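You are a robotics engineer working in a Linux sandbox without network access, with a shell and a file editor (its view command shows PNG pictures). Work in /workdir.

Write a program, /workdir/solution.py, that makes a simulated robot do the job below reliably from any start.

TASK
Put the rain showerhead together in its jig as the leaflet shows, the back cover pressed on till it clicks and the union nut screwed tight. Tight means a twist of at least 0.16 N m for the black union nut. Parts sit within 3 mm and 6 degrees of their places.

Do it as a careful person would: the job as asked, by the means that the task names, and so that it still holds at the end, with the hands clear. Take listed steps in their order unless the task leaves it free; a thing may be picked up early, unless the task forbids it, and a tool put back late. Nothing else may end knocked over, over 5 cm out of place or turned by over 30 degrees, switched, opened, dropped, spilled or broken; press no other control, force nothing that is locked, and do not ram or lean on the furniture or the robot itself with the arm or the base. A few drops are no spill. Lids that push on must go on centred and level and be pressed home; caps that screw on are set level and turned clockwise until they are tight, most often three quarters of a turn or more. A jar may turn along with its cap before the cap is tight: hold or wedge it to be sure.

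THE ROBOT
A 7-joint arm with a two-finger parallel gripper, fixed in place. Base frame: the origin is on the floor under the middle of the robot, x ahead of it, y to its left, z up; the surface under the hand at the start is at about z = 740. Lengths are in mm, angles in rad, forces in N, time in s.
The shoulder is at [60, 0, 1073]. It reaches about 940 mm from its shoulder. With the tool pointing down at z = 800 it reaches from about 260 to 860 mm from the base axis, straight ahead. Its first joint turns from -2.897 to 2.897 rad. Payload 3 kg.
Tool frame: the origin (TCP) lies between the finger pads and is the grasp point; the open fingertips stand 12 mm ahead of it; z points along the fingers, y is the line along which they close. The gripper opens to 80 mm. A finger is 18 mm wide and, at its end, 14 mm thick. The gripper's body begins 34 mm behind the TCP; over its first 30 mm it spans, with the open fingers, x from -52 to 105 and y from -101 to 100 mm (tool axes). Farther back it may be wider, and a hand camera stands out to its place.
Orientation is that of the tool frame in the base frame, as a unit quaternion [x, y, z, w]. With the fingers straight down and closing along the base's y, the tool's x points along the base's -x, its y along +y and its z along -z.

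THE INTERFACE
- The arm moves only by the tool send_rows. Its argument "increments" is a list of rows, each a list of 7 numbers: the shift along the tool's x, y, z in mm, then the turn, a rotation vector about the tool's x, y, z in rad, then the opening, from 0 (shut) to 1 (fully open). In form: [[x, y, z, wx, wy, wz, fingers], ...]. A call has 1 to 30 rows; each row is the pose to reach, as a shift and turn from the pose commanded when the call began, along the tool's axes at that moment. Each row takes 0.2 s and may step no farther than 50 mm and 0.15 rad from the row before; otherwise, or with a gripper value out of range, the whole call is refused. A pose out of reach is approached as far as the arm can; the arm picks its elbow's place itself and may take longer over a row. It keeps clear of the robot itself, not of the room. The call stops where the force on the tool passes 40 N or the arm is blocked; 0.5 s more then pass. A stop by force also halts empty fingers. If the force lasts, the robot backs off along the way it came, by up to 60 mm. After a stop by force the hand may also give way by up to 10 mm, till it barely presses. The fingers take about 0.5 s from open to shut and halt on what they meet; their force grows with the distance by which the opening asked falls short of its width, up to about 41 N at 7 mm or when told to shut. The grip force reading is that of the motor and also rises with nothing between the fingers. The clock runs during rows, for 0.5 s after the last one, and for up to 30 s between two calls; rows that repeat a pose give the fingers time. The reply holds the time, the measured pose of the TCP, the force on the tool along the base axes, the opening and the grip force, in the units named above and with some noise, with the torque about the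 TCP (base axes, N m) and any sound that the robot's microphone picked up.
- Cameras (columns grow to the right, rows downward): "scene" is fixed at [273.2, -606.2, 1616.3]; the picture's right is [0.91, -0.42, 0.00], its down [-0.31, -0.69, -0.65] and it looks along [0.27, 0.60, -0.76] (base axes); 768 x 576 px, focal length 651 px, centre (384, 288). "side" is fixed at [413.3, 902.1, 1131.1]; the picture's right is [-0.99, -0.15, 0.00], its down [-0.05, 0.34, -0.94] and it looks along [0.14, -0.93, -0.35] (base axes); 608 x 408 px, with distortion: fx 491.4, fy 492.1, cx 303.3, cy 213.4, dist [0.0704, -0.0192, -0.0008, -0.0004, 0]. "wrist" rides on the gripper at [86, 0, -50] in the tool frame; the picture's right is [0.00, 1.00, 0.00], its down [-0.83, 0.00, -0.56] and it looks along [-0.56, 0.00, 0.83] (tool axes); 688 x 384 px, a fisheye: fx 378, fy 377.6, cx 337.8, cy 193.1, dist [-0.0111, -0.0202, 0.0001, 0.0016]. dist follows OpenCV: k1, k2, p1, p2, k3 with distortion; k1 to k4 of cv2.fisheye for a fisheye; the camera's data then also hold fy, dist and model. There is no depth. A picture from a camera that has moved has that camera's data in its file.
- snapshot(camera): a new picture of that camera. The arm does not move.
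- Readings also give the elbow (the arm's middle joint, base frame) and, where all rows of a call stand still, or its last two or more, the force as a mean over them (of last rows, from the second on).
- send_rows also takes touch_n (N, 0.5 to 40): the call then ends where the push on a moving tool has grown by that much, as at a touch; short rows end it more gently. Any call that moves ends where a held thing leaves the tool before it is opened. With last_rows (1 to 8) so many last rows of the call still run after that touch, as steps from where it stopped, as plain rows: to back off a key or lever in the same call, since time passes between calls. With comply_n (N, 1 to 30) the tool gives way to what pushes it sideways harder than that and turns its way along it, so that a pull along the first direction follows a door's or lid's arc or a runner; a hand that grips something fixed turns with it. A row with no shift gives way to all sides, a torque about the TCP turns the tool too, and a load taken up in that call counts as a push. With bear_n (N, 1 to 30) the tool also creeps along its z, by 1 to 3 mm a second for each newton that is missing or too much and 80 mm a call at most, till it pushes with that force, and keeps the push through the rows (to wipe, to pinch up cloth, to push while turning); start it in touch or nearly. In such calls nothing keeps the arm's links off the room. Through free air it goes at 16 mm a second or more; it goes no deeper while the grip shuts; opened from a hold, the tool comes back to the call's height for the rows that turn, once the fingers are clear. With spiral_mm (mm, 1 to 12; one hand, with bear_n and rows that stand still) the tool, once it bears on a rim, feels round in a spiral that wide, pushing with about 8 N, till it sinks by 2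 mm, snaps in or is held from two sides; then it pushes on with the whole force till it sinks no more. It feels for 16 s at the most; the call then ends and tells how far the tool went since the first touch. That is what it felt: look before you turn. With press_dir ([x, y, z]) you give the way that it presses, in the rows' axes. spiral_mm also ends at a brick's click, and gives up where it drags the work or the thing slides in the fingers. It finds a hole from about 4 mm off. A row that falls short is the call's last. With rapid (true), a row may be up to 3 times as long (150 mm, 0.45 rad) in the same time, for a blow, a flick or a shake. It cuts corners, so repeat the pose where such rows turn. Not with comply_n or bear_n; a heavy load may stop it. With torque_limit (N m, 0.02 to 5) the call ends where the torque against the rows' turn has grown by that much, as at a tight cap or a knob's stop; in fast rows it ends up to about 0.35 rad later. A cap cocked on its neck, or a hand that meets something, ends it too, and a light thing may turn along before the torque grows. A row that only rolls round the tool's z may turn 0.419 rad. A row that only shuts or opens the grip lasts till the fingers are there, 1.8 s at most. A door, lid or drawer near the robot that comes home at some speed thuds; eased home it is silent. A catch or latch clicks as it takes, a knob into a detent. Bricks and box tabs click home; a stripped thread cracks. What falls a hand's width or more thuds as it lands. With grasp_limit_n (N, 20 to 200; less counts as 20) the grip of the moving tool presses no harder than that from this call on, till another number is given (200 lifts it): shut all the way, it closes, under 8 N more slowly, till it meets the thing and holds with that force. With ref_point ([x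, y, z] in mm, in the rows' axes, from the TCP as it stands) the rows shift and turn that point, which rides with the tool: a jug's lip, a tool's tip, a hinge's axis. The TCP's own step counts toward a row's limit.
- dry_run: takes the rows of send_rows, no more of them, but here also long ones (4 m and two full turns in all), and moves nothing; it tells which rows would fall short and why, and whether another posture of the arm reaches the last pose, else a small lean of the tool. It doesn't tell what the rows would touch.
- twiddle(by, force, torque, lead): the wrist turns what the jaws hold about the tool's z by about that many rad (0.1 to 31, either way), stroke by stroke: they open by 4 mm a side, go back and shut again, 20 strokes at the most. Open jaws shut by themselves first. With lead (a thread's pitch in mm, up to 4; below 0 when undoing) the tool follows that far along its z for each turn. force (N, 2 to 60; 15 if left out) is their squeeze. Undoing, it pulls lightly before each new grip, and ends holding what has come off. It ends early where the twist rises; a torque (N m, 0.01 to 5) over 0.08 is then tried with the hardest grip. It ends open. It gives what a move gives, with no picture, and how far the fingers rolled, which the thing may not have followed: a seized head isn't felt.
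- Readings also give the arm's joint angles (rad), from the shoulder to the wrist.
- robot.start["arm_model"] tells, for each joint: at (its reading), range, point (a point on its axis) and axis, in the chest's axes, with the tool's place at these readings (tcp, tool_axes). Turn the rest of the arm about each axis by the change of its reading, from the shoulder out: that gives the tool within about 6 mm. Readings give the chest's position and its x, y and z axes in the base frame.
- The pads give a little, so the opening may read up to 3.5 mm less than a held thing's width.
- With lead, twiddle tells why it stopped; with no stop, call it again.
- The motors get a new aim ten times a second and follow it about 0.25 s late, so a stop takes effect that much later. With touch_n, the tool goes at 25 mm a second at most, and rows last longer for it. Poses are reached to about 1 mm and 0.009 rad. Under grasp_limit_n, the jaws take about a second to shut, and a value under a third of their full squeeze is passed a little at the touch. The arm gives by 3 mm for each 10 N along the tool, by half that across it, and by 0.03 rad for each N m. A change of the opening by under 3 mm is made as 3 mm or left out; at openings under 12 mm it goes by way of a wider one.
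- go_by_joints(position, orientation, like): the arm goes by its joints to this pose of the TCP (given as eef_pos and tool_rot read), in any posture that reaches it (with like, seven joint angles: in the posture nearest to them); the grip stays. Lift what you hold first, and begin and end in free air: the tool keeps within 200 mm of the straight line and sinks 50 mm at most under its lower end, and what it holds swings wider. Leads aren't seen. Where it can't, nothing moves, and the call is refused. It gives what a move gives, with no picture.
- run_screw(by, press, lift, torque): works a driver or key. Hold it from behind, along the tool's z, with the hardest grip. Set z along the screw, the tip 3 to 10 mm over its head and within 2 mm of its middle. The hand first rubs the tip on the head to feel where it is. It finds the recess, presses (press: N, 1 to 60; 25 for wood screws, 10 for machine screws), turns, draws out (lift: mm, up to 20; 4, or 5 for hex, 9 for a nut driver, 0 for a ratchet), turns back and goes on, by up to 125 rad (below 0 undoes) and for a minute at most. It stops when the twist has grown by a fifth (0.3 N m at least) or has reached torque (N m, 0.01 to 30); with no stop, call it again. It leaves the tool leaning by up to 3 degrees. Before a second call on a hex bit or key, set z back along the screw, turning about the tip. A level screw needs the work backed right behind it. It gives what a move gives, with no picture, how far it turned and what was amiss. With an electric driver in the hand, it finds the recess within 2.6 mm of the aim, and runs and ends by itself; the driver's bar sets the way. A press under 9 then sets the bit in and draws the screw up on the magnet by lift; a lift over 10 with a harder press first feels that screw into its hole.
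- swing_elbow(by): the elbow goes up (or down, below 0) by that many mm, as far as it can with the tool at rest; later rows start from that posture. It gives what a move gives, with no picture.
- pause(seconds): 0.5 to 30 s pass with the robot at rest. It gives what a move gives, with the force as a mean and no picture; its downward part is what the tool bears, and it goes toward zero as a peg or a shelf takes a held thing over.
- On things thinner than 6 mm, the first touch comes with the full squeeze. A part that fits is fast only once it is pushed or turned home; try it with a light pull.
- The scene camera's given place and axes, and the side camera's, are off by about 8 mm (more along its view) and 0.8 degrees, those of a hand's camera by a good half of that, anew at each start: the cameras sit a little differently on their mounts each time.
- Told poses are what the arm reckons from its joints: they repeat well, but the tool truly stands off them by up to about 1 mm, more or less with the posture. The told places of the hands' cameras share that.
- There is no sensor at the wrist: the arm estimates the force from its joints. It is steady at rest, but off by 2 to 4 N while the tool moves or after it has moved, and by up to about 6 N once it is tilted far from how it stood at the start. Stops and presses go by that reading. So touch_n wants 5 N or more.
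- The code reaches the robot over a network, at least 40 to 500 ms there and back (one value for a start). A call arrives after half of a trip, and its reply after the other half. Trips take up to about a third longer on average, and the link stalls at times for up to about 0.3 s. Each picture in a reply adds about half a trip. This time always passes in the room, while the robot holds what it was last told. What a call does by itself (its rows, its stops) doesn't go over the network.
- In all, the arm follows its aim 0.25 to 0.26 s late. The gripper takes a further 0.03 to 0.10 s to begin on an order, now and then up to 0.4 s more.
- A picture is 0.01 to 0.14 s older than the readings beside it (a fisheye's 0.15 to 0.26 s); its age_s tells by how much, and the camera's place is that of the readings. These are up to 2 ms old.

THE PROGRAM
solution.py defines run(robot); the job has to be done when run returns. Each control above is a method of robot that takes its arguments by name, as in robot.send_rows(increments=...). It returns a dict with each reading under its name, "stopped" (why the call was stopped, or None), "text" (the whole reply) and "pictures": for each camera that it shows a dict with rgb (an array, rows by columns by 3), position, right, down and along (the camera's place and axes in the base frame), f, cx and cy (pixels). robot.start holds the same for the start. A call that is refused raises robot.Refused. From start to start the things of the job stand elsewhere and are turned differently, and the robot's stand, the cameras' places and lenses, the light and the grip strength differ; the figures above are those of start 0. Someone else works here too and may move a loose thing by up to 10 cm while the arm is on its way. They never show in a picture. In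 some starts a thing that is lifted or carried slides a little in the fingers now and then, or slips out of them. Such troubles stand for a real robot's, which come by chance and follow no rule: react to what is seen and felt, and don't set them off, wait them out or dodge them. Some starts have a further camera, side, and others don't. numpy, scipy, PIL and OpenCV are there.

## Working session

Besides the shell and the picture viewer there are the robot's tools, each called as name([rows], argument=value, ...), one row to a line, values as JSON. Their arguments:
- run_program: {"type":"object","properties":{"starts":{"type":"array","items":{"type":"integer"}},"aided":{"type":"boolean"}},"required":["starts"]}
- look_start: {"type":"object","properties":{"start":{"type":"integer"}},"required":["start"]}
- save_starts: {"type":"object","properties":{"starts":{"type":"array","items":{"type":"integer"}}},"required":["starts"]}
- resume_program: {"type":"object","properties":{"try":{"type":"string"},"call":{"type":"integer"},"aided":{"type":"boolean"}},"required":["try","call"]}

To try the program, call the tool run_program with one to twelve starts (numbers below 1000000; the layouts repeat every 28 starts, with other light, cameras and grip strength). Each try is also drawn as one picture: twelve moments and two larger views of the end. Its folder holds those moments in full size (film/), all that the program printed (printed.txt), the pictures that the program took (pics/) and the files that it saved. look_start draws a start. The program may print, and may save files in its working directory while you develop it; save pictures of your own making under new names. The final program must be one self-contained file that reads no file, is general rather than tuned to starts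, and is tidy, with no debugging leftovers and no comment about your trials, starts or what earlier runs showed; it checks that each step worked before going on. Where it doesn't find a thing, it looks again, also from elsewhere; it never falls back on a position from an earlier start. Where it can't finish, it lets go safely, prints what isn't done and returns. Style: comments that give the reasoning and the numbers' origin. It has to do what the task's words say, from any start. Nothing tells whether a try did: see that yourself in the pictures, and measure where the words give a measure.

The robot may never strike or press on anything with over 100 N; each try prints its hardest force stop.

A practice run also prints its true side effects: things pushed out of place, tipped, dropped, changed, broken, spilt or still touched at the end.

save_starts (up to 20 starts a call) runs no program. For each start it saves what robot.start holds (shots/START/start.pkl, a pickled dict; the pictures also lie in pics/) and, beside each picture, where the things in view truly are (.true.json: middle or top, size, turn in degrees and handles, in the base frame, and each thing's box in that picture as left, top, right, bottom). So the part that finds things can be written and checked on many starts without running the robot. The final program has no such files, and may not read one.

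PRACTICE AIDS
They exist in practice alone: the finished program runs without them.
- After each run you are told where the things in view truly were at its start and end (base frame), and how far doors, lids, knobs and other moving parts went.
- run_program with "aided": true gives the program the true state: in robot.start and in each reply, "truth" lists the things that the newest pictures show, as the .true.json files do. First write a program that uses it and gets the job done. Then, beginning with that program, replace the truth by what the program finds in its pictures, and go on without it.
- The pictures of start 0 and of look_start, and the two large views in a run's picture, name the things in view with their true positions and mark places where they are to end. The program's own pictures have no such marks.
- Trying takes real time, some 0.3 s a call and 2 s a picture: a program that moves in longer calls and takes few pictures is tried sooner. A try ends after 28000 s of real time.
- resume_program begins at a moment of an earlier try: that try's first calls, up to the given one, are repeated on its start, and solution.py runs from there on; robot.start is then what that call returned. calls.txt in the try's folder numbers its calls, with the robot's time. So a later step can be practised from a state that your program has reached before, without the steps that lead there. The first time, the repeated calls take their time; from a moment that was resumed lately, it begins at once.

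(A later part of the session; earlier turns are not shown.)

```bash
cd /workdir/dev; cat src/c_vision.py
```

```text
# ---------------------------------------------------------------- pictures

# The wrist camera's told seat in the tool frame; its columns are right, down and along.
CAMERA = np.array([[0, -0.8268, -0.5625, 86], [1, 0, 0, 0], [0, -0.5625, 0.8268, -50], [0, 0, 0, 1]])


def finger(opening, side):
    """What one finger hides: the pad, and the link that slants outward behind it (tool frame)."""
    return np.array([(x, side * (opening / 2 + y), z) for x in (-9.5, 9.5)
                     for y, z in ((-0.5, 12.5), (14, 12.5), (-0.5, -40), (14, -40))]), \
        np.array([(x, side * (opening / 2 + y), z) for x in (-11, 11)
                  for y, z in ((10, -4), (15, -4), (10, -45), (42, -45))])


def paints_of(rgb):
    """How much each pixel looks like each material (0 to 1), with the table as the reference for cast and light."""
    r, g, b = np.log(cv2.GaussianBlur(np.float32(rgb), (0, 0), 0.7) + 6).transpose(2, 0, 1)
    green, warm, light = g - (r + b) / 2, r - b, (r + g + b) / 3
    # `green` is 0.2 on the table, 0.7 on the limiter, -0.2 on the washer and 0 on all that is grey.
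    plain = (np.abs(green - 0.21) < 0.11) & (np.abs(warm - 0.05) < 0.3)
    if plain.mean() > 0.01:
        warm, light = warm - np.median(warm[plain]), light - np.median(light[plain])
    plain = (plain & (light > -0.9)).astype(np.float32)
    light = light - cv2.blur(light * plain, (91, 91)) / (cv2.blur(plain, (91, 91)) + 0.01)
    untinted, dark = ramp(np.abs(warm), 0.35, 0.2), ramp(light, -0.55, -0.85)
    neutral = untinted * ramp(np.abs(green - 0.01), 0.11, 0.06)
    paints = {"table": untinted * ramp(green, 0.07, 0.13) * ramp(green, 0.42, 0.32) * (1 - dark),
              "black": np.maximum(neutral * ramp(light, 0.25, 0.05), dark),
              "pale": neutral * ramp(light, -0.4, -0.1),
              "chrome": neutral,
              "blue": ramp(warm, -0.35, -0.6),
              "red": ramp(warm, 0.25, 0.45) * ramp(green, 0.0, -0.08),
              "wood": ramp(warm, 0.2, 0.4) * ramp(np.abs(green - 0.08), 0.2, 0.12),
              "green": ramp(green, 0.36, 0.5)}
    return {name: np.float16(image) for name, image in paints.items()}


class View:
    """A picture with its camera, and the solids that stand in the way."""

    def __init__(self, picture, mount=np.eye(4), opening=None):
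        self.rgb = np.ascontiguousarray(picture["rgb"], np.uint8)
        self.told = np.eye(4)
        self.told[:3, :3] = Rotation.from_matrix(np.c_[picture["right"], picture["down"], picture["along"]]).as_matrix()
        self.told[:3, 3] = picture["position"]
        self.mount = mount              # how the camera truly sits against its told place
        self.focal = np.array([picture["f"], picture.get("fy", picture["f"])])
        self.centre = np.array([picture["cx"], picture["cy"]])
        self.fisheye = picture["dist"] if picture.get("model") == "fisheye" else None
        self.tool = self.told @ inv(CAMERA)
        self.blockers = []
        self.free = np.ones(self.rgb.shape[:2], np.float32)     # 0 where something known fills the picture
        self._slopes = {}
        self.paints = paints_of(self.rgb)
        if opening is not None:
            self.block([s for side in (-1, 1) for s in finger(opening, side)], self.tool)

    @property
    def eye(self):
        return (self.told @ self.mount)[:3, 3]

    def block(self, solids, where):
        """Notes solids whose place is known: they hide edges, and are not taken for anything else."""
        for corners in solids:
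            corners = apply(where, corners)
            self.blockers.append(faces_of(corners))
            # Straight edges bend in a fisheye, so points between the corners are drawn too.
            ends = corners[ConvexHull(corners).simplices]
            points = np.vstack([ends[:, 0] + f * (ends[:, k] - ends[:, 0]) for k in (1, 2) for f in np.linspace(0, 1, 5)])
            hull = cv2.convexHull(np.round(self.project(points)).astype(np.int32))
            cv2.fillConvexPoly(self.free, hull, 0)
            cv2.polylines(self.free, [hull], True, 0, 7)

    def past(self, things):
        """The same view with further (solids, pose) pairs blocked."""
        view = copy.copy(self)
        view.blockers, view.free = list(self.blockers), self.free.copy()
        for solids, where in things:
            view.block(solids, where)
        return view

    def project(self, points):
        q = apply(inv(self.told @ self.mount), points)
        if self.fisheye is None:
            return q[..., :2] / np.maximum(q[..., 2:], 1e-6) * self.focal + self.centre
        radius = np.hypot(q[..., 0], q[..., 1]) + 1e-9
        angle = np.minimum(np.arctan2(radius, q[..., 2]), 1.4)
        bent = angle * np.polyval([*self.fisheye[::-1], 1], angle ** 2)
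        return q[..., :2] * (bent / radius)[..., None] * self.focal + self.centre

    def sees(self, points, border=4):
        uv = self.project(points)
        seen = ((uv > border) & (uv < np.array(self.rgb.shape[1::-1]) - 1 - border)).all(-1)
        for faces in self.blockers:
            seen[seen] = ~hidden(points[seen], self.eye, faces, 0.7)
        return seen

    def slopes(self, blur):
        """Colour gradients to the right and downward, as parts of the local brightness. Only the last are kept."""
        if blur not in self._slopes:
            self._slopes.clear()
            soft = cv2.GaussianBlur(np.float32(self.rgb), (0, 0), blur)
            level = cv2.GaussianBlur(cv2.transform(soft, np.full((1, 3), 1 / 3)), (0, 0), 2.5)
            scale = cv2.merge([float(np.hypot(blur, 1)) / 8 / (level + 25)] * 3)
            self._slopes[blur] = [cv2.Sobel(soft, -1, *d) * scale for d in ((1, 0), (0, 1))]
        return self._slopes[blur]


def sample(image, uv):
    """Bilinear values of an image at an array of pixel places; 0 outside it."""
    uv = uv.astype(np.float32)
    return cv2.remap(image, uv[..., 0], uv[..., 1], cv2.INTER_LINEAR)


def strength(slope, shades):
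    """How strong an edge is, from the colour slope across it; a mark counts only with the right sign."""
    colours = np.moveaxis(slope, -1, 0)
    grey = sum(colours) / 3
    tint = sum((colour - grey) ** 2 for colour in colours)
    return np.where(shades == 0, np.sqrt(grey ** 2 + 2.25 * tint), np.maximum(grey * np.float32(shades), 0))


class Edges:
    """The edge points of a shape that one view shows, and how they move in it with the shape's pose."""

    def __init__(self, view, shape, where):
        index = shape.outline(apply(inv(where), view.eye))
        index = index[view.sees(apply(where, shape.points[index]))]
        self.view, self.where = view, where
        self.points, self.shades = shape.points[index], shape.shades[index]
        # Marks, edges along x and other edges each have an equal say, however few their points.
        self.groups = np.where(self.shades != 0, 0, 1 + (np.abs(shape.tangents[index, 0]) < 0.7))
        self.uv = view.project(apply(where, self.points))
        along = view.project(apply(where, self.points + 0.1 * shape.tangents[index])) - self.uv
        # Marks run anticlockwise seen from above, so that this normal points into them.
        self.normals = along[:, ::-1] * (1, -1) / (np.linalg.norm(along, axis=1, keepdims=True) + 1e-9)

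    def motion(self):
        """Pixels per mm and per rad (points, 2, 6) for a nudge of the shape along its own axes."""
        columns = [self.view.project(apply(nudged(self.where, d), self.points)) for d in np.eye(6) * 1e-4]
        return (np.stack(columns, -1) - self.uv[..., None]) / 1e-4

    def offsets(self, reach):
        """For each point: how far along its normal the best edge nearby lies (pixels), and its strength."""
        steps = np.arange(-2 * reach - 1, 2 * reach + 1.01, 0.5)
        uv = self.uv[:, None] + steps[:, None] * self.normals[:, None]
        slope = sum(sample(s, uv) * n[:, None, None] for s, n in zip(self.view.slopes(0.7), self.normals.T))
        s = strength(slope, self.shades[:, None])
        before, middle, after = s[:, :-2], s[:, 1:-1], s[:, 2:]
        peaks = middle * ((middle >= before) & (middle > after))
        best = np.arange(len(s)), (peaks * np.exp(-0.5 * (steps[1:-1] / reach) ** 2)).argmax(1)
        fine = 0.25 * (before - after)[best] / np.minimum((before - 2 * middle + after)[best], -1e-6)
        return steps[1:-1][best[1]] + np.clip(fine, -0.25, 0.25), peaks[best]


CLEAR_EDGE = 0.08       # strength of a plain edge; grain and soft shadows stay under a third of it


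def search(views, shape, where, spread):
    """Rough pose: tries many nudges within about two spreads, on ever sharper edges."""
    seen = [(edges, edges.motion()) for edges in (Edges(view, shape, where) for view in views) if len(edges.uv) >= 12]
    if not seen:
        return where
    random = np.random.default_rng(0)
    best = np.zeros((1, 6))
    for blur, share, count in ((3, 1, 1500), (2, 0.3, 700), (1.2, 0.12, 500), (1.2, 0.05, 300)):
        tries = np.vstack([best, best[np.arange(count) % len(best)] + random.normal(size=(count, 6)) * spread * share])
        score = -0.003 * ((tries / spread) ** 2).sum(1)
        for edges, motion in seen:
            some = slice(None, None, 1 + len(edges.uv) // 300)
            places = np.float32(edges.uv[some] + np.tensordot(tries, motion[some], (1, 2)))
            slope = sum(sample(s, places) * n[some, None] for s, n in zip(edges.view.slopes(blur), np.float32(edges.normals.T)))
            s = strength(slope, edges.shades[some])
            score += (s / (s + CLEAR_EDGE)).mean(1) / len(seen)
        best = tries[np.argsort(-score)[:20]]
    return nudged(where, best[0])


def refine(views, shape, where, guess, spread):
    """Least squares on the edge offsets, held near `guess` by `spread`.

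    Returns the pose and its support: the share of edge points that the pictures bear out."""
    support = 0.0
    for reach in (3, 2, 1.5, 1, 1, 1):
        seen = [edges for edges in (Edges(view, shape, where) for view in views) if len(edges.uv) >= 12]
        if not seen:
            return where, 0.0
        rows = np.vstack([np.einsum("ni,nij->nj", edges.normals, edges.motion()) for edges in seen])
        misses, strengths = np.hstack([edges.offsets(reach) for edges in seen])
        weights = ramp(strengths, CLEAR_EDGE / 4, CLEAR_EDGE)
        borne = (np.abs(misses) < 1.2) * ramp(weights, 0, 0.4)
        groups = np.concatenate([edges.groups for edges in seen])
        support = np.mean([borne[groups == g].mean() for g in range(3) if (groups == g).sum() >= 4])
        astray, firmness, step = six(inv(guess) @ where), 1 / np.square(spread), np.zeros(6)
        for _ in range(4):
            w = weights / (1 + ((misses - rows @ step) / (0.5 * reach)) ** 2)
            step = np.linalg.solve(rows.T * w @ rows + np.diag(firmness), rows.T * w @ misses - firmness * astray)
        where = nudged(where, step)
    return where, support


def fit(view, shape, guess, spread, *more_views):
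    """Pose of a shape near `guess`; spread: how far off that may be along its own axes, in mm and degrees."""
    spread = np.r_[spread[:3], rad(spread[3:])] + 1e-4
    views = [view, *more_views]
    best = refine(views, shape, search(views, shape, guess, spread), guess, spread)
    # Where marks repeat, a fit may sit one mark off: step to a neighbour for as long as that fits better.
    while shape.repeats and spread[0] > 2 and best[1] > 0.3:
        shifted = max((refine(views, shape, best[0] @ step, best[0] @ step, spread) for step in shape.repeats),
                      key=lambda f: f[1])
        if shifted[1] < best[1] + 0.02:
            break
        best = shifted
    return best


def spots(view, bands, z, centre, reach, yaws, extent):
    """Places within `reach` of `centre` where the picture, flattened onto height z, shows a pattern of paints.

    bands(x, y) gives (paint, mask) pairs over the pattern's own axes, out to `extent` mm.
    Returns (score, pose on the table) pairs, the best first."""
    cell = 2.0 if extent < 60 else 4.0
    steps = np.arange(-reach - extent, reach + extent, cell)
    x, y = np.meshgrid(centre[0] + steps, centre[1] + steps)
    points = np.dstack([x, y, np.full_like(x, z)])
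    uv = view.project(points)
    seen = sample(view.free, uv)
    flat = {paint: sample(np.float32(view.paints[paint]), uv) * seen for paint, _ in bands(x, y)}
    steps = np.arange(-(extent // cell), extent // cell + 1) * cell
    u, v = np.meshgrid(steps, steps)
    best, best_yaw = np.zeros(x.shape), np.zeros(x.shape)
    for yaw in yaws:
        score = 1.0
        for paint, mask in bands(u * np.cos(yaw) + v * np.sin(yaw), v * np.cos(yaw) - u * np.sin(yaw)):
            hits, looked = (cv2.filter2D(image, -1, np.float32(mask / mask.sum()), borderType=cv2.BORDER_CONSTANT)
                            for image in (flat[paint], seen))
            # A fifth of the thing may be out of sight, and half of the table round it.
            score = score * hits / np.maximum(looked, 0.5 if paint == "table" else 0.8)
        best_yaw[score > best] = yaw
        best = np.maximum(best, score)
    peaks = (best > 0.15) & (best == cv2.dilate(best, np.ones((9, 9))))
    peaks &= np.maximum(np.abs(x - centre[0]), np.abs(y - centre[1])) <= reach
    found = [(best[i], upright(x[i], y[i], TABLE, best_yaw[i])) for i in zip(*np.nonzero(peaks))]
    return sorted(found, key=lambda f: -f[0])
```

```bash
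cd /workdir/dev; cat src/d_parts.py
```

```text
# ---------------------------------------------------------------- the parts
# Sizes are in mm, measured in close-up pictures. A part's frame lies in the middle of its foot,
# with z up and x along it. The plate's x runs along its pockets.

POCKETS = (-63, -24, 24, 63)
PLATE_FOOT = 10.0                   # the jig's board is this thick


def pocket_dots(y):
    return [disc(14 * i, y + 8 * j, 4, 1.7, 1) for i in range(-5, 6) for j in (-1, 0, 1)]


def strip_dots(pitch, radius):
    return [disc(x, y, 5.8, radius, -1) for x in range(-70, 71, pitch) for y in (-9.5, 9.5)]


PLATE = Shape(marks=[dot for y in POCKETS for dot in pocket_dots(y)], repeats=[(14, 0, 0), (0, 8, 0)])
WALL, RIM = 10.5, 15.5              # heights of the pockets' walls and of the rim over the plate's foot
COVER_TOP, NECK_TOP = 35.0, 64.0    # likewise, with the cover on
# The jig's board and frame, then the plate: its centre post and the four sides of its rim.
JIG = [block((-10, 108, 108), (0, 108, 108)), block((0, 100, 100), (7, 100, 100)), block((0, 7, 4), (29, 7, 4)),
       *[apply(upright(0, 0, 0, k * np.pi / 2), block((0, 3, 90), (RIM, 3, 90)) + (87, 0, 0)) for k in range(4)]]
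# The leaflet is a sheet of 420 by 300 mm that leans back by 30 degrees; x points away from the reader.
SHEET = apply(pose((0, 0, 3), (0, rad(30), 0)), block((0, 0.5, 210), (300, 0.5, 210)))
LEAFLET = Shape([SHEET], spacing=6)
LEAFLET_STAND = np.vstack([SHEET, block((0, 95, 210)) + (95, 0, 0)])


@dataclass(eq=False)
class Kind:
    """What a kind of part looks like and how it is taken."""
    shape: Shape
    paint: str
    patch: tuple        # length, width and height of the patch of that paint which it shows from above
    ways: int           # how many turns about its z look alike; round parts are planned in 24
    width: float        # between the fingers
    tips: float         # height of the fingertips over its foot
    alongs: tuple = (0,)        # places along its x where it may be held
    pinch: float = 0.0          # the opening asked for to hold it

    @property
    def opening(self):
        return self.width + (9 if self.ways == 2 else 13)


STRIP = block((0, 78, 14), (5.8, 78, 14)), block((5.8, 58, 4.6), (14.2, 58, 4.6), (15, 57.2, 3.8))
GREY = Kind(Shape(STRIP, strip_dots(14, 1.45), repeats=[(14, 0, 0)]), "pale", (156, 28, 6), 2, 9.2, 8.8, (0, -22, 22, -44, 44))
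# The blue strips pass the centre post, so they are held beside their middle.
BLUE = Kind(Shape(STRIP, strip_dots(28, 1.95)), "blue", (156, 28, 6), 2, 9.2, 7.8, (-22, 22, -44, 44))
SPREADER = Kind(Shape([block((0, 71.2, 12.3), (0.7, 71.9, 13), (9.5, 71.9, 13), (10.2, 71.2, 12.3))],
                      [disc(x, 0, 10.2, 2.3, -1) for x in POCKETS]), "pale", (144, 26, 6), 2, 26, 2.5, (0, -42, 42))
COVER = Kind(Shape([block((0, 90, 90), (20.5, 90, 90), (24.2, 78.4, 78.4)), barrel((24.2, 16.6), (52, 16.6))],
                   [disc(0, 0, 51.9, 10.05, -1)], 3), "black", (180, 180, 14), 4, 34, 30)
LIMITER = Kind(Shape([barrel((0, 8.6), (1.1, 9.7), (11.3, 9.7), (12, 9))], [], 1), "green", (20, 20, 6), 24, 19.5, 5)
# The rubber washer would squash under a full grip, so it is only pinched.
WASHER = Kind(Shape([barrel((0, 8.6), (1.1, 9.7), (9.3, 9.7), (10.2, 8.8))], [disc(0, 0, 10.2, 5.8, 0)], 1),
              "red", (20, 20, 5), 24, 19.4, 4, pinch=15.9)
# The ball mirrors what is round it, so only the stem's edges are looked for.
BALL = Kind(Shape([barrel((0, 9.6), (5, 9.6)), barrel((5, 9.6), (8, 11.5), (13, 12.5), (18, 11.5), (22, 8.7), (23.3, 6.8)),
                   barrel((23.3, 6.8), (30, 6.8)), barrel((30, 9.1), (31, 10), (42.7, 10), (44.2, 9.3))],
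                  [disc(0, 0, 44.2, 6.25, -1)], 1, lowest=23), "chrome", (21, 21, 32), 24, 19.6, 32)
NUT = Kind(Shape([barrel((0, 20), (1, 21.1), (25.8, 21.1), (28.2, 18.7))], [disc(0, 0, 28.2, 10.7, 0)], 1.5),
           "black", (42, 42, 16), 24, 42, 13)


def tipped(kind, degrees, **changes):
    """A round part tipped over towards x, as a kind of its own."""
    turn = pose(turn=(0, rad(degrees), 0))
    corners = apply(turn, np.vstack(kind.shape.solids))
    low, high = corners.min(0), corners.max(0)
    return replace(kind, shape=kind.shape.placed(pose((-(low[0] + high[0]) / 2, 0, -low[2])) @ turn), **changes)


# How each round part may lie after a fall: on its side, and on its head. The ball joint rests on ball and stem.
TIPPED = {LIMITER: (tipped(LIMITER, 90, ways=1, tips=1.5, alongs=(3,)), tipped(LIMITER, 180, tips=1.5)),
          WASHER: (tipped(WASHER, 90, ways=1, tips=1.5, alongs=(3,)), tipped(WASHER, 180, tips=1.5)),
          BALL: (tipped(BALL, 95, ways=1, tips=2, alongs=(14,)), tipped(BALL, 180, tips=30)),
          NUT: (tipped(NUT, 90, ways=1, tips=9), tipped(NUT, 180, tips=7))}


def jig_spots(view, centre, reach):
    """The black plate in its wooden frame."""
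    def bands(x, y):
        r = np.maximum(np.abs(x), np.abs(y))
        return ("black", r < 89), ("wood", (r > 93) & (r < 108)), ("table", (r > 115) & (r < 124))
    return spots(view, bands, TABLE + 17, centre, reach, rad(np.arange(0, 90, 3)), 177)


def leaflet_spots(view, centre, facing):
    """The leaflet's lower margin, with the table in front of it; x points away from the robot."""
    def bands(x, y):
        return ("pale", (x > 0) & (x < 12) & (np.abs(y) < 210)), ("table", (x > -12) & (x < 0) & (np.abs(y) < 240))
    return spots(view, bands, TABLE, centre, 300, facing + rad(np.arange(-45, 45, 2)), 243)


def part_spots(view, kind, centre, reach):
    """A patch of the part's paint and size with the table all round it."""
    length, width, height = kind.patch

    def bands(x, y):
        r = np.hypot(x, y) - width / 2 if kind.ways > 4 else np.maximum(np.abs(x) - length / 2, np.abs(y) - width / 2)
        return (kind.paint, r < -1), ("table", (r > 7) & (r < 16))
    yaws = [0] if kind.ways > 4 else rad(np.arange(0, 360 / kind.ways, 6))
    return spots(view, bands, TABLE + height, centre, reach, yaws, np.hypot(length, width) / 2 + 23)


def cover_spots(view, kind, plate):
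    """Places on the back cover, beside its neck, where something breaks its smooth top."""
    top, (_, width, height) = raised(plate, COVER_TOP), kind.patch
    view = view.past([([barrel((0, 19), (31, 19))], top)])
    inside = np.zeros_like(view.free)
    cv2.fillConvexPoly(inside, cv2.convexHull(np.int32(view.project(apply(top, block((0, 81, 81)))))), 1)
    edges = ramp(np.hypot(*(strength(slope, 0) for slope in view.slopes(1.2))), CLEAR_EDGE / 4, CLEAR_EDGE)
    view.paints = {"edge": cv2.dilate(edges * inside * view.free, np.ones((5, 5)))}
    found = spots(view, lambda x, y: [("edge", np.hypot(x, y) < width / 2 + 3)], top[2, 3] + 8, plate[:2, 3], 120, [0], width)
    return [(score, raised(where, top[2, 3] - TABLE)) for score, where in found]


def shows_dots(view, where):
    """Whether the limiter's upper face has the six dark dots, which lie on a ring of 5.6 mm radius."""
    ring = sample(np.float32(view.rgb[..., 1]), view.project(apply(where, barrel((12, 5.6))))[None])
    return ring.min() < 0.7 * ring.max()


def plate_in(view, near):
    """The face plate's pose as one view shows it, or None: first the jig's frame, then the dots in the pockets."""
    for _, jig in jig_spots(view, near, 70)[:1]:
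        where, support = max((fit(view, PLATE, jig @ upright(0, 0, PLATE_FOOT, turn), (5, 5, 4, 0.5, 0.5, 1.5))
                              for turn in (0, np.pi / 2)), key=lambda f: f[1])
        if support > 0.8:
            return where
    return None


def calibrate(views, sightings):
    """The camera's mount and the plate's pose that make all sightings of the plate agree, and the worst miss."""
    corners = block((4, 60, 60))
    first = sightings[0]
    sightings = [s @ upright(0, 0, 0, np.pi * (s[:3, 0] @ first[:3, 0] < 0)) for s in sightings]
    seen = [apply(inv(v.told @ v.mount) @ s, corners) for v, s in zip(views, sightings)]

    def misses(x):
        plate = apply(nudged(first, x[6:]), corners)
        sighted = [apply(v.told @ pose(x[:3], x[3:6]), s) for v, s in zip(views, seen)]
        # The views tell the plate's height only to about 1 mm, so the table's height has a say in it.
        return np.r_[(sighted - plate).ravel(), plate[:, 2].mean() - (TABLE + PLATE_FOOT + 4)]

    result = least_squares(misses, np.zeros(12), x_scale=[1, 1, 1, 0.01, 0.01, 0.01] * 2)
    return pose(result.x[:3], result.x[3:6]), nudged(first, result.x[6:]), np.abs(result.fun).max()
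```

```bash
cd /workdir/dev; cat src/e_arm.py src/f_plan.py
```

```text
# ---------------------------------------------------------------- the arm

SHOULDER = np.array([60.0, 0.0, 1073.0])
DOWNWARD = np.diag([-1.0, 1.0, -1.0, 1.0])


def hand(at=(0, 0, 0), yaw=0.0, lean=0.0, roll=0.0):
    """Tool pose with the fingers down and the camera looking towards `yaw`.

    `lean` swings the fingertips forward, the way the camera looks; `roll` swings them sideways."""
    return upright(*at, yaw) @ pose(turn=(0, -lean, 0)) @ pose(turn=(roll, 0, 0)) @ DOWNWARD


STRAIGHT_DOWN = -34                 # the lean, in degrees, at which the wrist camera looks straight down


def looking_at(point, distance, yaw, lean=0.0):
    """Tool pose that has a point on the wrist camera's axis."""
    return hand(point, yaw, lean) @ pose(-apply(CAMERA, (0, 0, distance)))


def bearing(point):
    return np.arctan2(point[1], point[0])


def swing_and_twist(tool):
    """The rotation vector that takes straight down to the tool's z, and its yaw against its bearing from the base."""
    axis = np.cross((0, 0, -1), tool[:3, 2])
    swing = axis * np.arccos(np.clip(-tool[2, 2], -1, 1)) / (np.linalg.norm(axis) + 1e-12)
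    yaw = yaw_of(pose(turn=-swing) @ tool @ DOWNWARD)
    return swing, wrap(yaw - bearing(tool[:2, 3]) - np.mean(TWIST)) + np.mean(TWIST)


TWIST = (-1.75, 3.3)                # the last joint's range in these terms, less 0.33 rad at either end


def spare_reach(tool):
    """How far the wrist is inside the arm's reach: it lies 207 mm behind the TCP and 88 mm beside the forearm's end,
    which comes 719 mm from the shoulder."""
    d = apply(tool, (0, 0, -207)) - SHOULDER
    span = np.hypot(d[2], np.hypot(d[0], d[1]) - 88)
    return min(719 - span, span - 230)


def between(start, end, step=40.0):
    """Poses from `start` (left out) to `end`, one row apart, on a line that keeps off the robot's own base."""
    (swing, twist), (end_swing, end_twist) = swing_and_twist(start), swing_and_twist(end)
    inner = min(340, np.hypot(*start[:2, 3]), np.hypot(*end[:2, 3]))

    def at(f):
        place = start[:3, 3] + f * (end[:3, 3] - start[:3, 3])
        place[:2] *= max(1, inner / np.hypot(*place[:2]))
        yaw = bearing(place) + twist + f * (end_twist - twist)
        return pose(place, swing + f * (end_swing - swing)) @ hand(yaw=yaw)

    count = max(1, int(np.ceil(np.linalg.norm(end[:3, 3] - start[:3, 3]) / step)))
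    while True:
        poses = [at(f) for f in np.linspace(0, 1, count + 1)]
        steps = np.array([six(inv(a) @ b) for a, b in zip(poses, poses[1:])])
        if np.linalg.norm(steps[:, :3], axis=1).max() < 45 and np.linalg.norm(steps[:, 3:], axis=1).max() < 0.13:
            return poses[1:]
        count += 1 + count // 8


class Setback(Exception):
    """A step went wrong in a way that looking again and trying anew may mend."""


class Stuck(Exception):
    """The job cannot go on."""


class Arm:
    def __init__(self, robot):
        self.robot = robot
        self.reading = robot.start
        self.opening = min(80.0, robot.start["grip_width"])      # as last asked
        self.heard = ""
        self.mount = np.eye(4)
        self.bias = np.zeros(3)     # the camera's told place and the tool's differ by up to a millimetre

    @property
    def tool(self):
        return pose(self.reading["eef_pos"] + self.bias, Rotation.from_quat(self.reading["tool_rot"]).as_rotvec())

    @property
    def width(self):
        return self.reading["grip_width"]

    def send(self, rows, **options):
        """Runs rows of shift and turn; says whether they ran to their end."""
        rows = [[*map(float, row), self.opening / 80] for row in rows]
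        try:
            self.reading = self.robot.send_rows(increments=rows, **options)
        except self.robot.Refused as refusal:
            raise Setback(f"a move was refused ({refusal})") from refusal
        self.heard += str(self.reading.get("heard", ""))
        return not self.reading["stopped"] and "out of reach" not in self.reading["text"]

    def follow(self, poses, **options):
        """Goes through poses; says whether it got to the last.

        Rows count from the measured pose, so that small errors never add up. Twenty to a call
        keep the turn within a call under half a revolution."""
        for first in range(0, len(poses), 20):
            back = inv(self.tool)
            if not self.send([six(back @ p) for p in poses[first:first + 20]], **options):
                return False
        return True

    def move(self, *targets, step=40.0):
        """Goes through free air by way of the given poses."""
        # The arm lags and would cut the corners, so it rests for a row at each.
        poses = [p for a, b in zip((self.tool, *targets), targets) for p in between(a, b, step) + [b]]
        if not self.follow(poses):
            raise Setback(f"the arm did not get through ({self.reading['stopped'] or 'out of reach'})")

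    def unwind(self):
        """Sweeps close to the shoulder twist the upper arm bit by bit; this takes the twist out. Only for high poses."""
        if abs(self.reading["joint angles"][2]) > 0.4:
            b = bearing(self.tool[:2, 3])
            self.move(hand((520 * np.cos(b), 520 * np.sin(b), 1100), b))
            with contextlib.suppress(self.robot.Refused):       # the job can go on with the twist, too
                self.reading = self.robot.go_by_joints(position=[*map(float, self.reading["eef_pos"])],
                                                       orientation=[*map(float, self.reading["tool_rot"])],
                                                       like=[float(b), 0, 0, 2, 0, 1.2, 0])

    def settle(self, target, within=0.5):
        """The joints stick and slip by most of a millimetre: corrects until the tool stands right sideways."""
        for attempt in range(6):
            miss = six(inv(self.tool) @ target)
            shift = target[:3, 3] - self.tool[:3, 3]
            if np.hypot(*shift[:2]) < within + 0.1 * attempt and abs(shift[2]) < 1 and np.abs(miss[3:]).max() < 0.007:
                return
            # A full correction of a small miss tends to overshoot.
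            self.move(target if np.linalg.norm(shift) > 3 else nudged(self.tool, 0.7 * miss))

    def lower(self, distance, touch=7.0):
        """Feels straight down in rows of 2 mm; says whether it touched."""
        return not self.follow(between(self.tool, raised(self.tool, -distance), 2.0), touch_n=touch)

    def sink_to(self, target, aim, slack):
        """Lowers a part from `aim` mm over its place into it; says whether it got within `slack` of the bottom."""
        self.settle(raised(target, aim + 2.5))
        zero = np.array(self.reading["ft_force"])
        self.lower(aim + 4.5)
        if self.tool[2, 3] - target[2, 3] > slack:
            self.send([np.zeros(6)] * 2, bear_n=6, spiral_mm=4, press_dir=[*map(float, -self.tool[2, :3])])
        sunk = self.tool[2, 3] - target[2, 3] < slack
        # A push to the side that is left would drag the work along when the hand rises.
        for _ in range(4):
            push = (self.reading["ft_force"] - zero) * (1, 1, 0)
            if np.linalg.norm(push) > 4.5:
                self.send([np.r_[push / 5 @ self.tool[:3, :3], 0, 0, 0]] * 2)
        return sunk

    def press(self, enough):
        """Pushes straight down, 3 N more at a time, until enough() or the arm's own limit; then lets up.

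        Pushing down, the arm also pushes outward with a third of the force, so each step takes that back.
        It gives by about 2 N per mm downward and 4 N per mm sideways."""
        zero, gone = np.array(self.reading["ft_force"]), np.zeros(3)
        while not enough() and gone[2] > -26:
            step = np.r_[(self.reading["ft_force"] - zero)[:2] / 4, -1.5] - 0.4 * upright(0, 0, 0, bearing(self.tool[:2, 3]))[:3, 0]
            gone += step
            if not self.send([np.r_[step @ self.tool[:3, :3], 0, 0, 0]] * 3):
                gone[:] = 0         # after a stop by force the arm has let up by itself
                break
        back = -gone @ self.tool[:3, :3]
        self.send([np.r_[back * f, 0, 0, 0] for f in np.linspace(0.2, 1, 5)])

    def grip(self, opening, **options):
        self.opening = float(np.clip(opening, 0, 80))
        self.send([np.zeros(6)] * 2, **options)

    def look(self):
        reply = self.robot.snapshot(camera="wrist")
        self.heard += str(reply.get("heard", ""))
        view = View(reply["pictures"]["wrist"], self.mount, self.width)
        self.bias = view.tool[:3, 3] - self.reading["eef_pos"]
        return view


# ---------------------------------------------------------------- room for the hand

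def lattice(xs, ys, zs):
    """Points at most 9 mm apart on the faces of a box."""
    axes = [np.linspace(a, b, 1 + int(np.ceil((b - a) / 9))) for a, b in (xs, ys, zs)]
    points = np.stack(np.meshgrid(*axes), -1).reshape(-1, 3)
    return points[((points == points.min(0)) | (points == points.max(0))).any(1)]


# The hand behind the fingers (tool frame): its body, the wrist camera on its bracket, and a box at the rear.
BODY = np.vstack([lattice((-22, 22), (-101, 101), (-34, -34)), lattice((-32, 32), (-101, 101), (-60, -60)),
                  lattice((-32, 32), (-101, 101), (-100, -100)), lattice((76, 112), (-18, 18), (-84, -50)),
                  lattice((32, 76), (-18, 18), (-66, -66)), lattice((-55, -32), (-36, 36), (-84, -48))])


def finger_points(opening):
    y = opening / 2
    one = np.vstack([lattice((-9, 9), (y, y + 14.5), (-12, 12)), lattice((-10, 10), (y + 32, y + 32), (-26, -26))])
    return np.vstack([one, one * (1, -1, 1)])


class Room:
    """Convex obstacles, given as (solids, pose) pairs."""

    def __init__(self, things):
        solids = [apply(where, corners) for group, where in things for corners in group]
        self.solids = [(faces_of(s), s.min(0) - 30, s.max(0) + 30) for s in solids]

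    def clearance(self, points):
        """The least distance of the points from the obstacles, up to 30 mm; below 0 inside one."""
        least = 30.0
        for faces, low, high in self.solids:
            near = points[((points > low) & (points < high)).all(1)]
            if len(near):
                least = min(least, (near @ faces[:, :3].T + faces[:, 3]).max(1).min())
        return least


def grip_at(kind, along, turn=0, lean=0, roll=0):
    """Tool pose in a part's frame (mm and degrees), with the lowest corner of the pads at the height of the tips."""
    tool = hand((along, 0, 0), rad(turn), rad(lean), rad(roll))
    return raised(tool, kind.tips - apply(tool, block((12, 9, kind.width / 2 + 3)))[:, 2].min())


def grips(kind):
    """Ways to hold a part, as (cost, tool pose in the part's frame), the plainest first.

    Leaning gains reach. Rolling also takes the hand's long body away from the leaflet, but only a strip's
    rib is thin enough to turn into such a grip. The cover's neck is round, so the hand may turn about it."""
    rolls = (0, 5, -5, 10, -10, 14, -14) if kind in (GREY, BLUE) else (0,)
    turns = (0, 15, -15, 30, -30, 45) if kind is COVER else (0, 180) if kind.ways == 1 else (0,)
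    leans = (0, 6, -6, 12, -12, 18, -18, 24, -24, 30, -30, -36)
    found = [(abs(lean) / 10 + abs(roll) / 3 + abs(wrap(turn, 180)) / 60 + 0.3 * rank, grip_at(kind, along, turn, lean, roll))
             for lean, roll, turn, (rank, along) in itertools.product(leans, rolls, turns, enumerate(kind.alongs))]
    return sorted(found, key=lambda f: f[0])


def tipping_grip(kind):
    """The grip that stands a tipped part up. With more lean, the back of the hand would meet the table."""
    return grip_at(kind, kind.alongs[0] + 7, lean=-47)


def squared(grasp, kind):
    """The grip once the fingers have centred the part between them and turned it square to their pads."""
    across = grasp[:3, 1] * (1, 1, 0) if kind.ways > 2 else np.array([0, np.sign(grasp[1, 1]), 0])
    across = across / np.linalg.norm(across)
    tips = apply(grasp, (0, 0, 9))
    grasp = pose(tips, np.cross(grasp[:3, 1], across)) @ pose(-tips) @ grasp
    return pose(-across * (grasp[:3, 3] @ across)) @ grasp


def strain(tool):
    """What a pose costs the arm: very much if it is out of reach, no end if the last joint would be at its stop."""
    twist, spare = swing_and_twist(tool)[1], spare_reach(tool)
    # A steep lean uses up some of that joint's range, and one with the fingers outward stretches the wrist straight.
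    low, high = (-0.8, 2.1) if tilt_of(tool @ DOWNWARD) > rad(42) else TWIST
    if not low < twist < high:
        return np.inf
    return ramp(spare, 20, 6) + 0.1 * abs(twist - 0.4) + (100 - spare) * (spare < 6)


def crowding(clearance):
    """What it costs to come near something: nothing from 12 mm on, and steeply more under 3 mm."""
    return 2 * ramp(clearance, 12, 3) + 3 * max(0, 3 - clearance)


def alike(kind, where):
    return [where @ upright(0, 0, 0, 2 * np.pi * k / kind.ways) for k in range(kind.ways)]


def coincide(one, other, kind):
    """Whether two poses are the same place for a kind of part."""
    return np.hypot(*(one - other)[:2, 3]) < 14 and (kind.ways > 4 or abs(wrap(yaw_of(one) - yaw_of(other), np.pi)) < 0.2)
```

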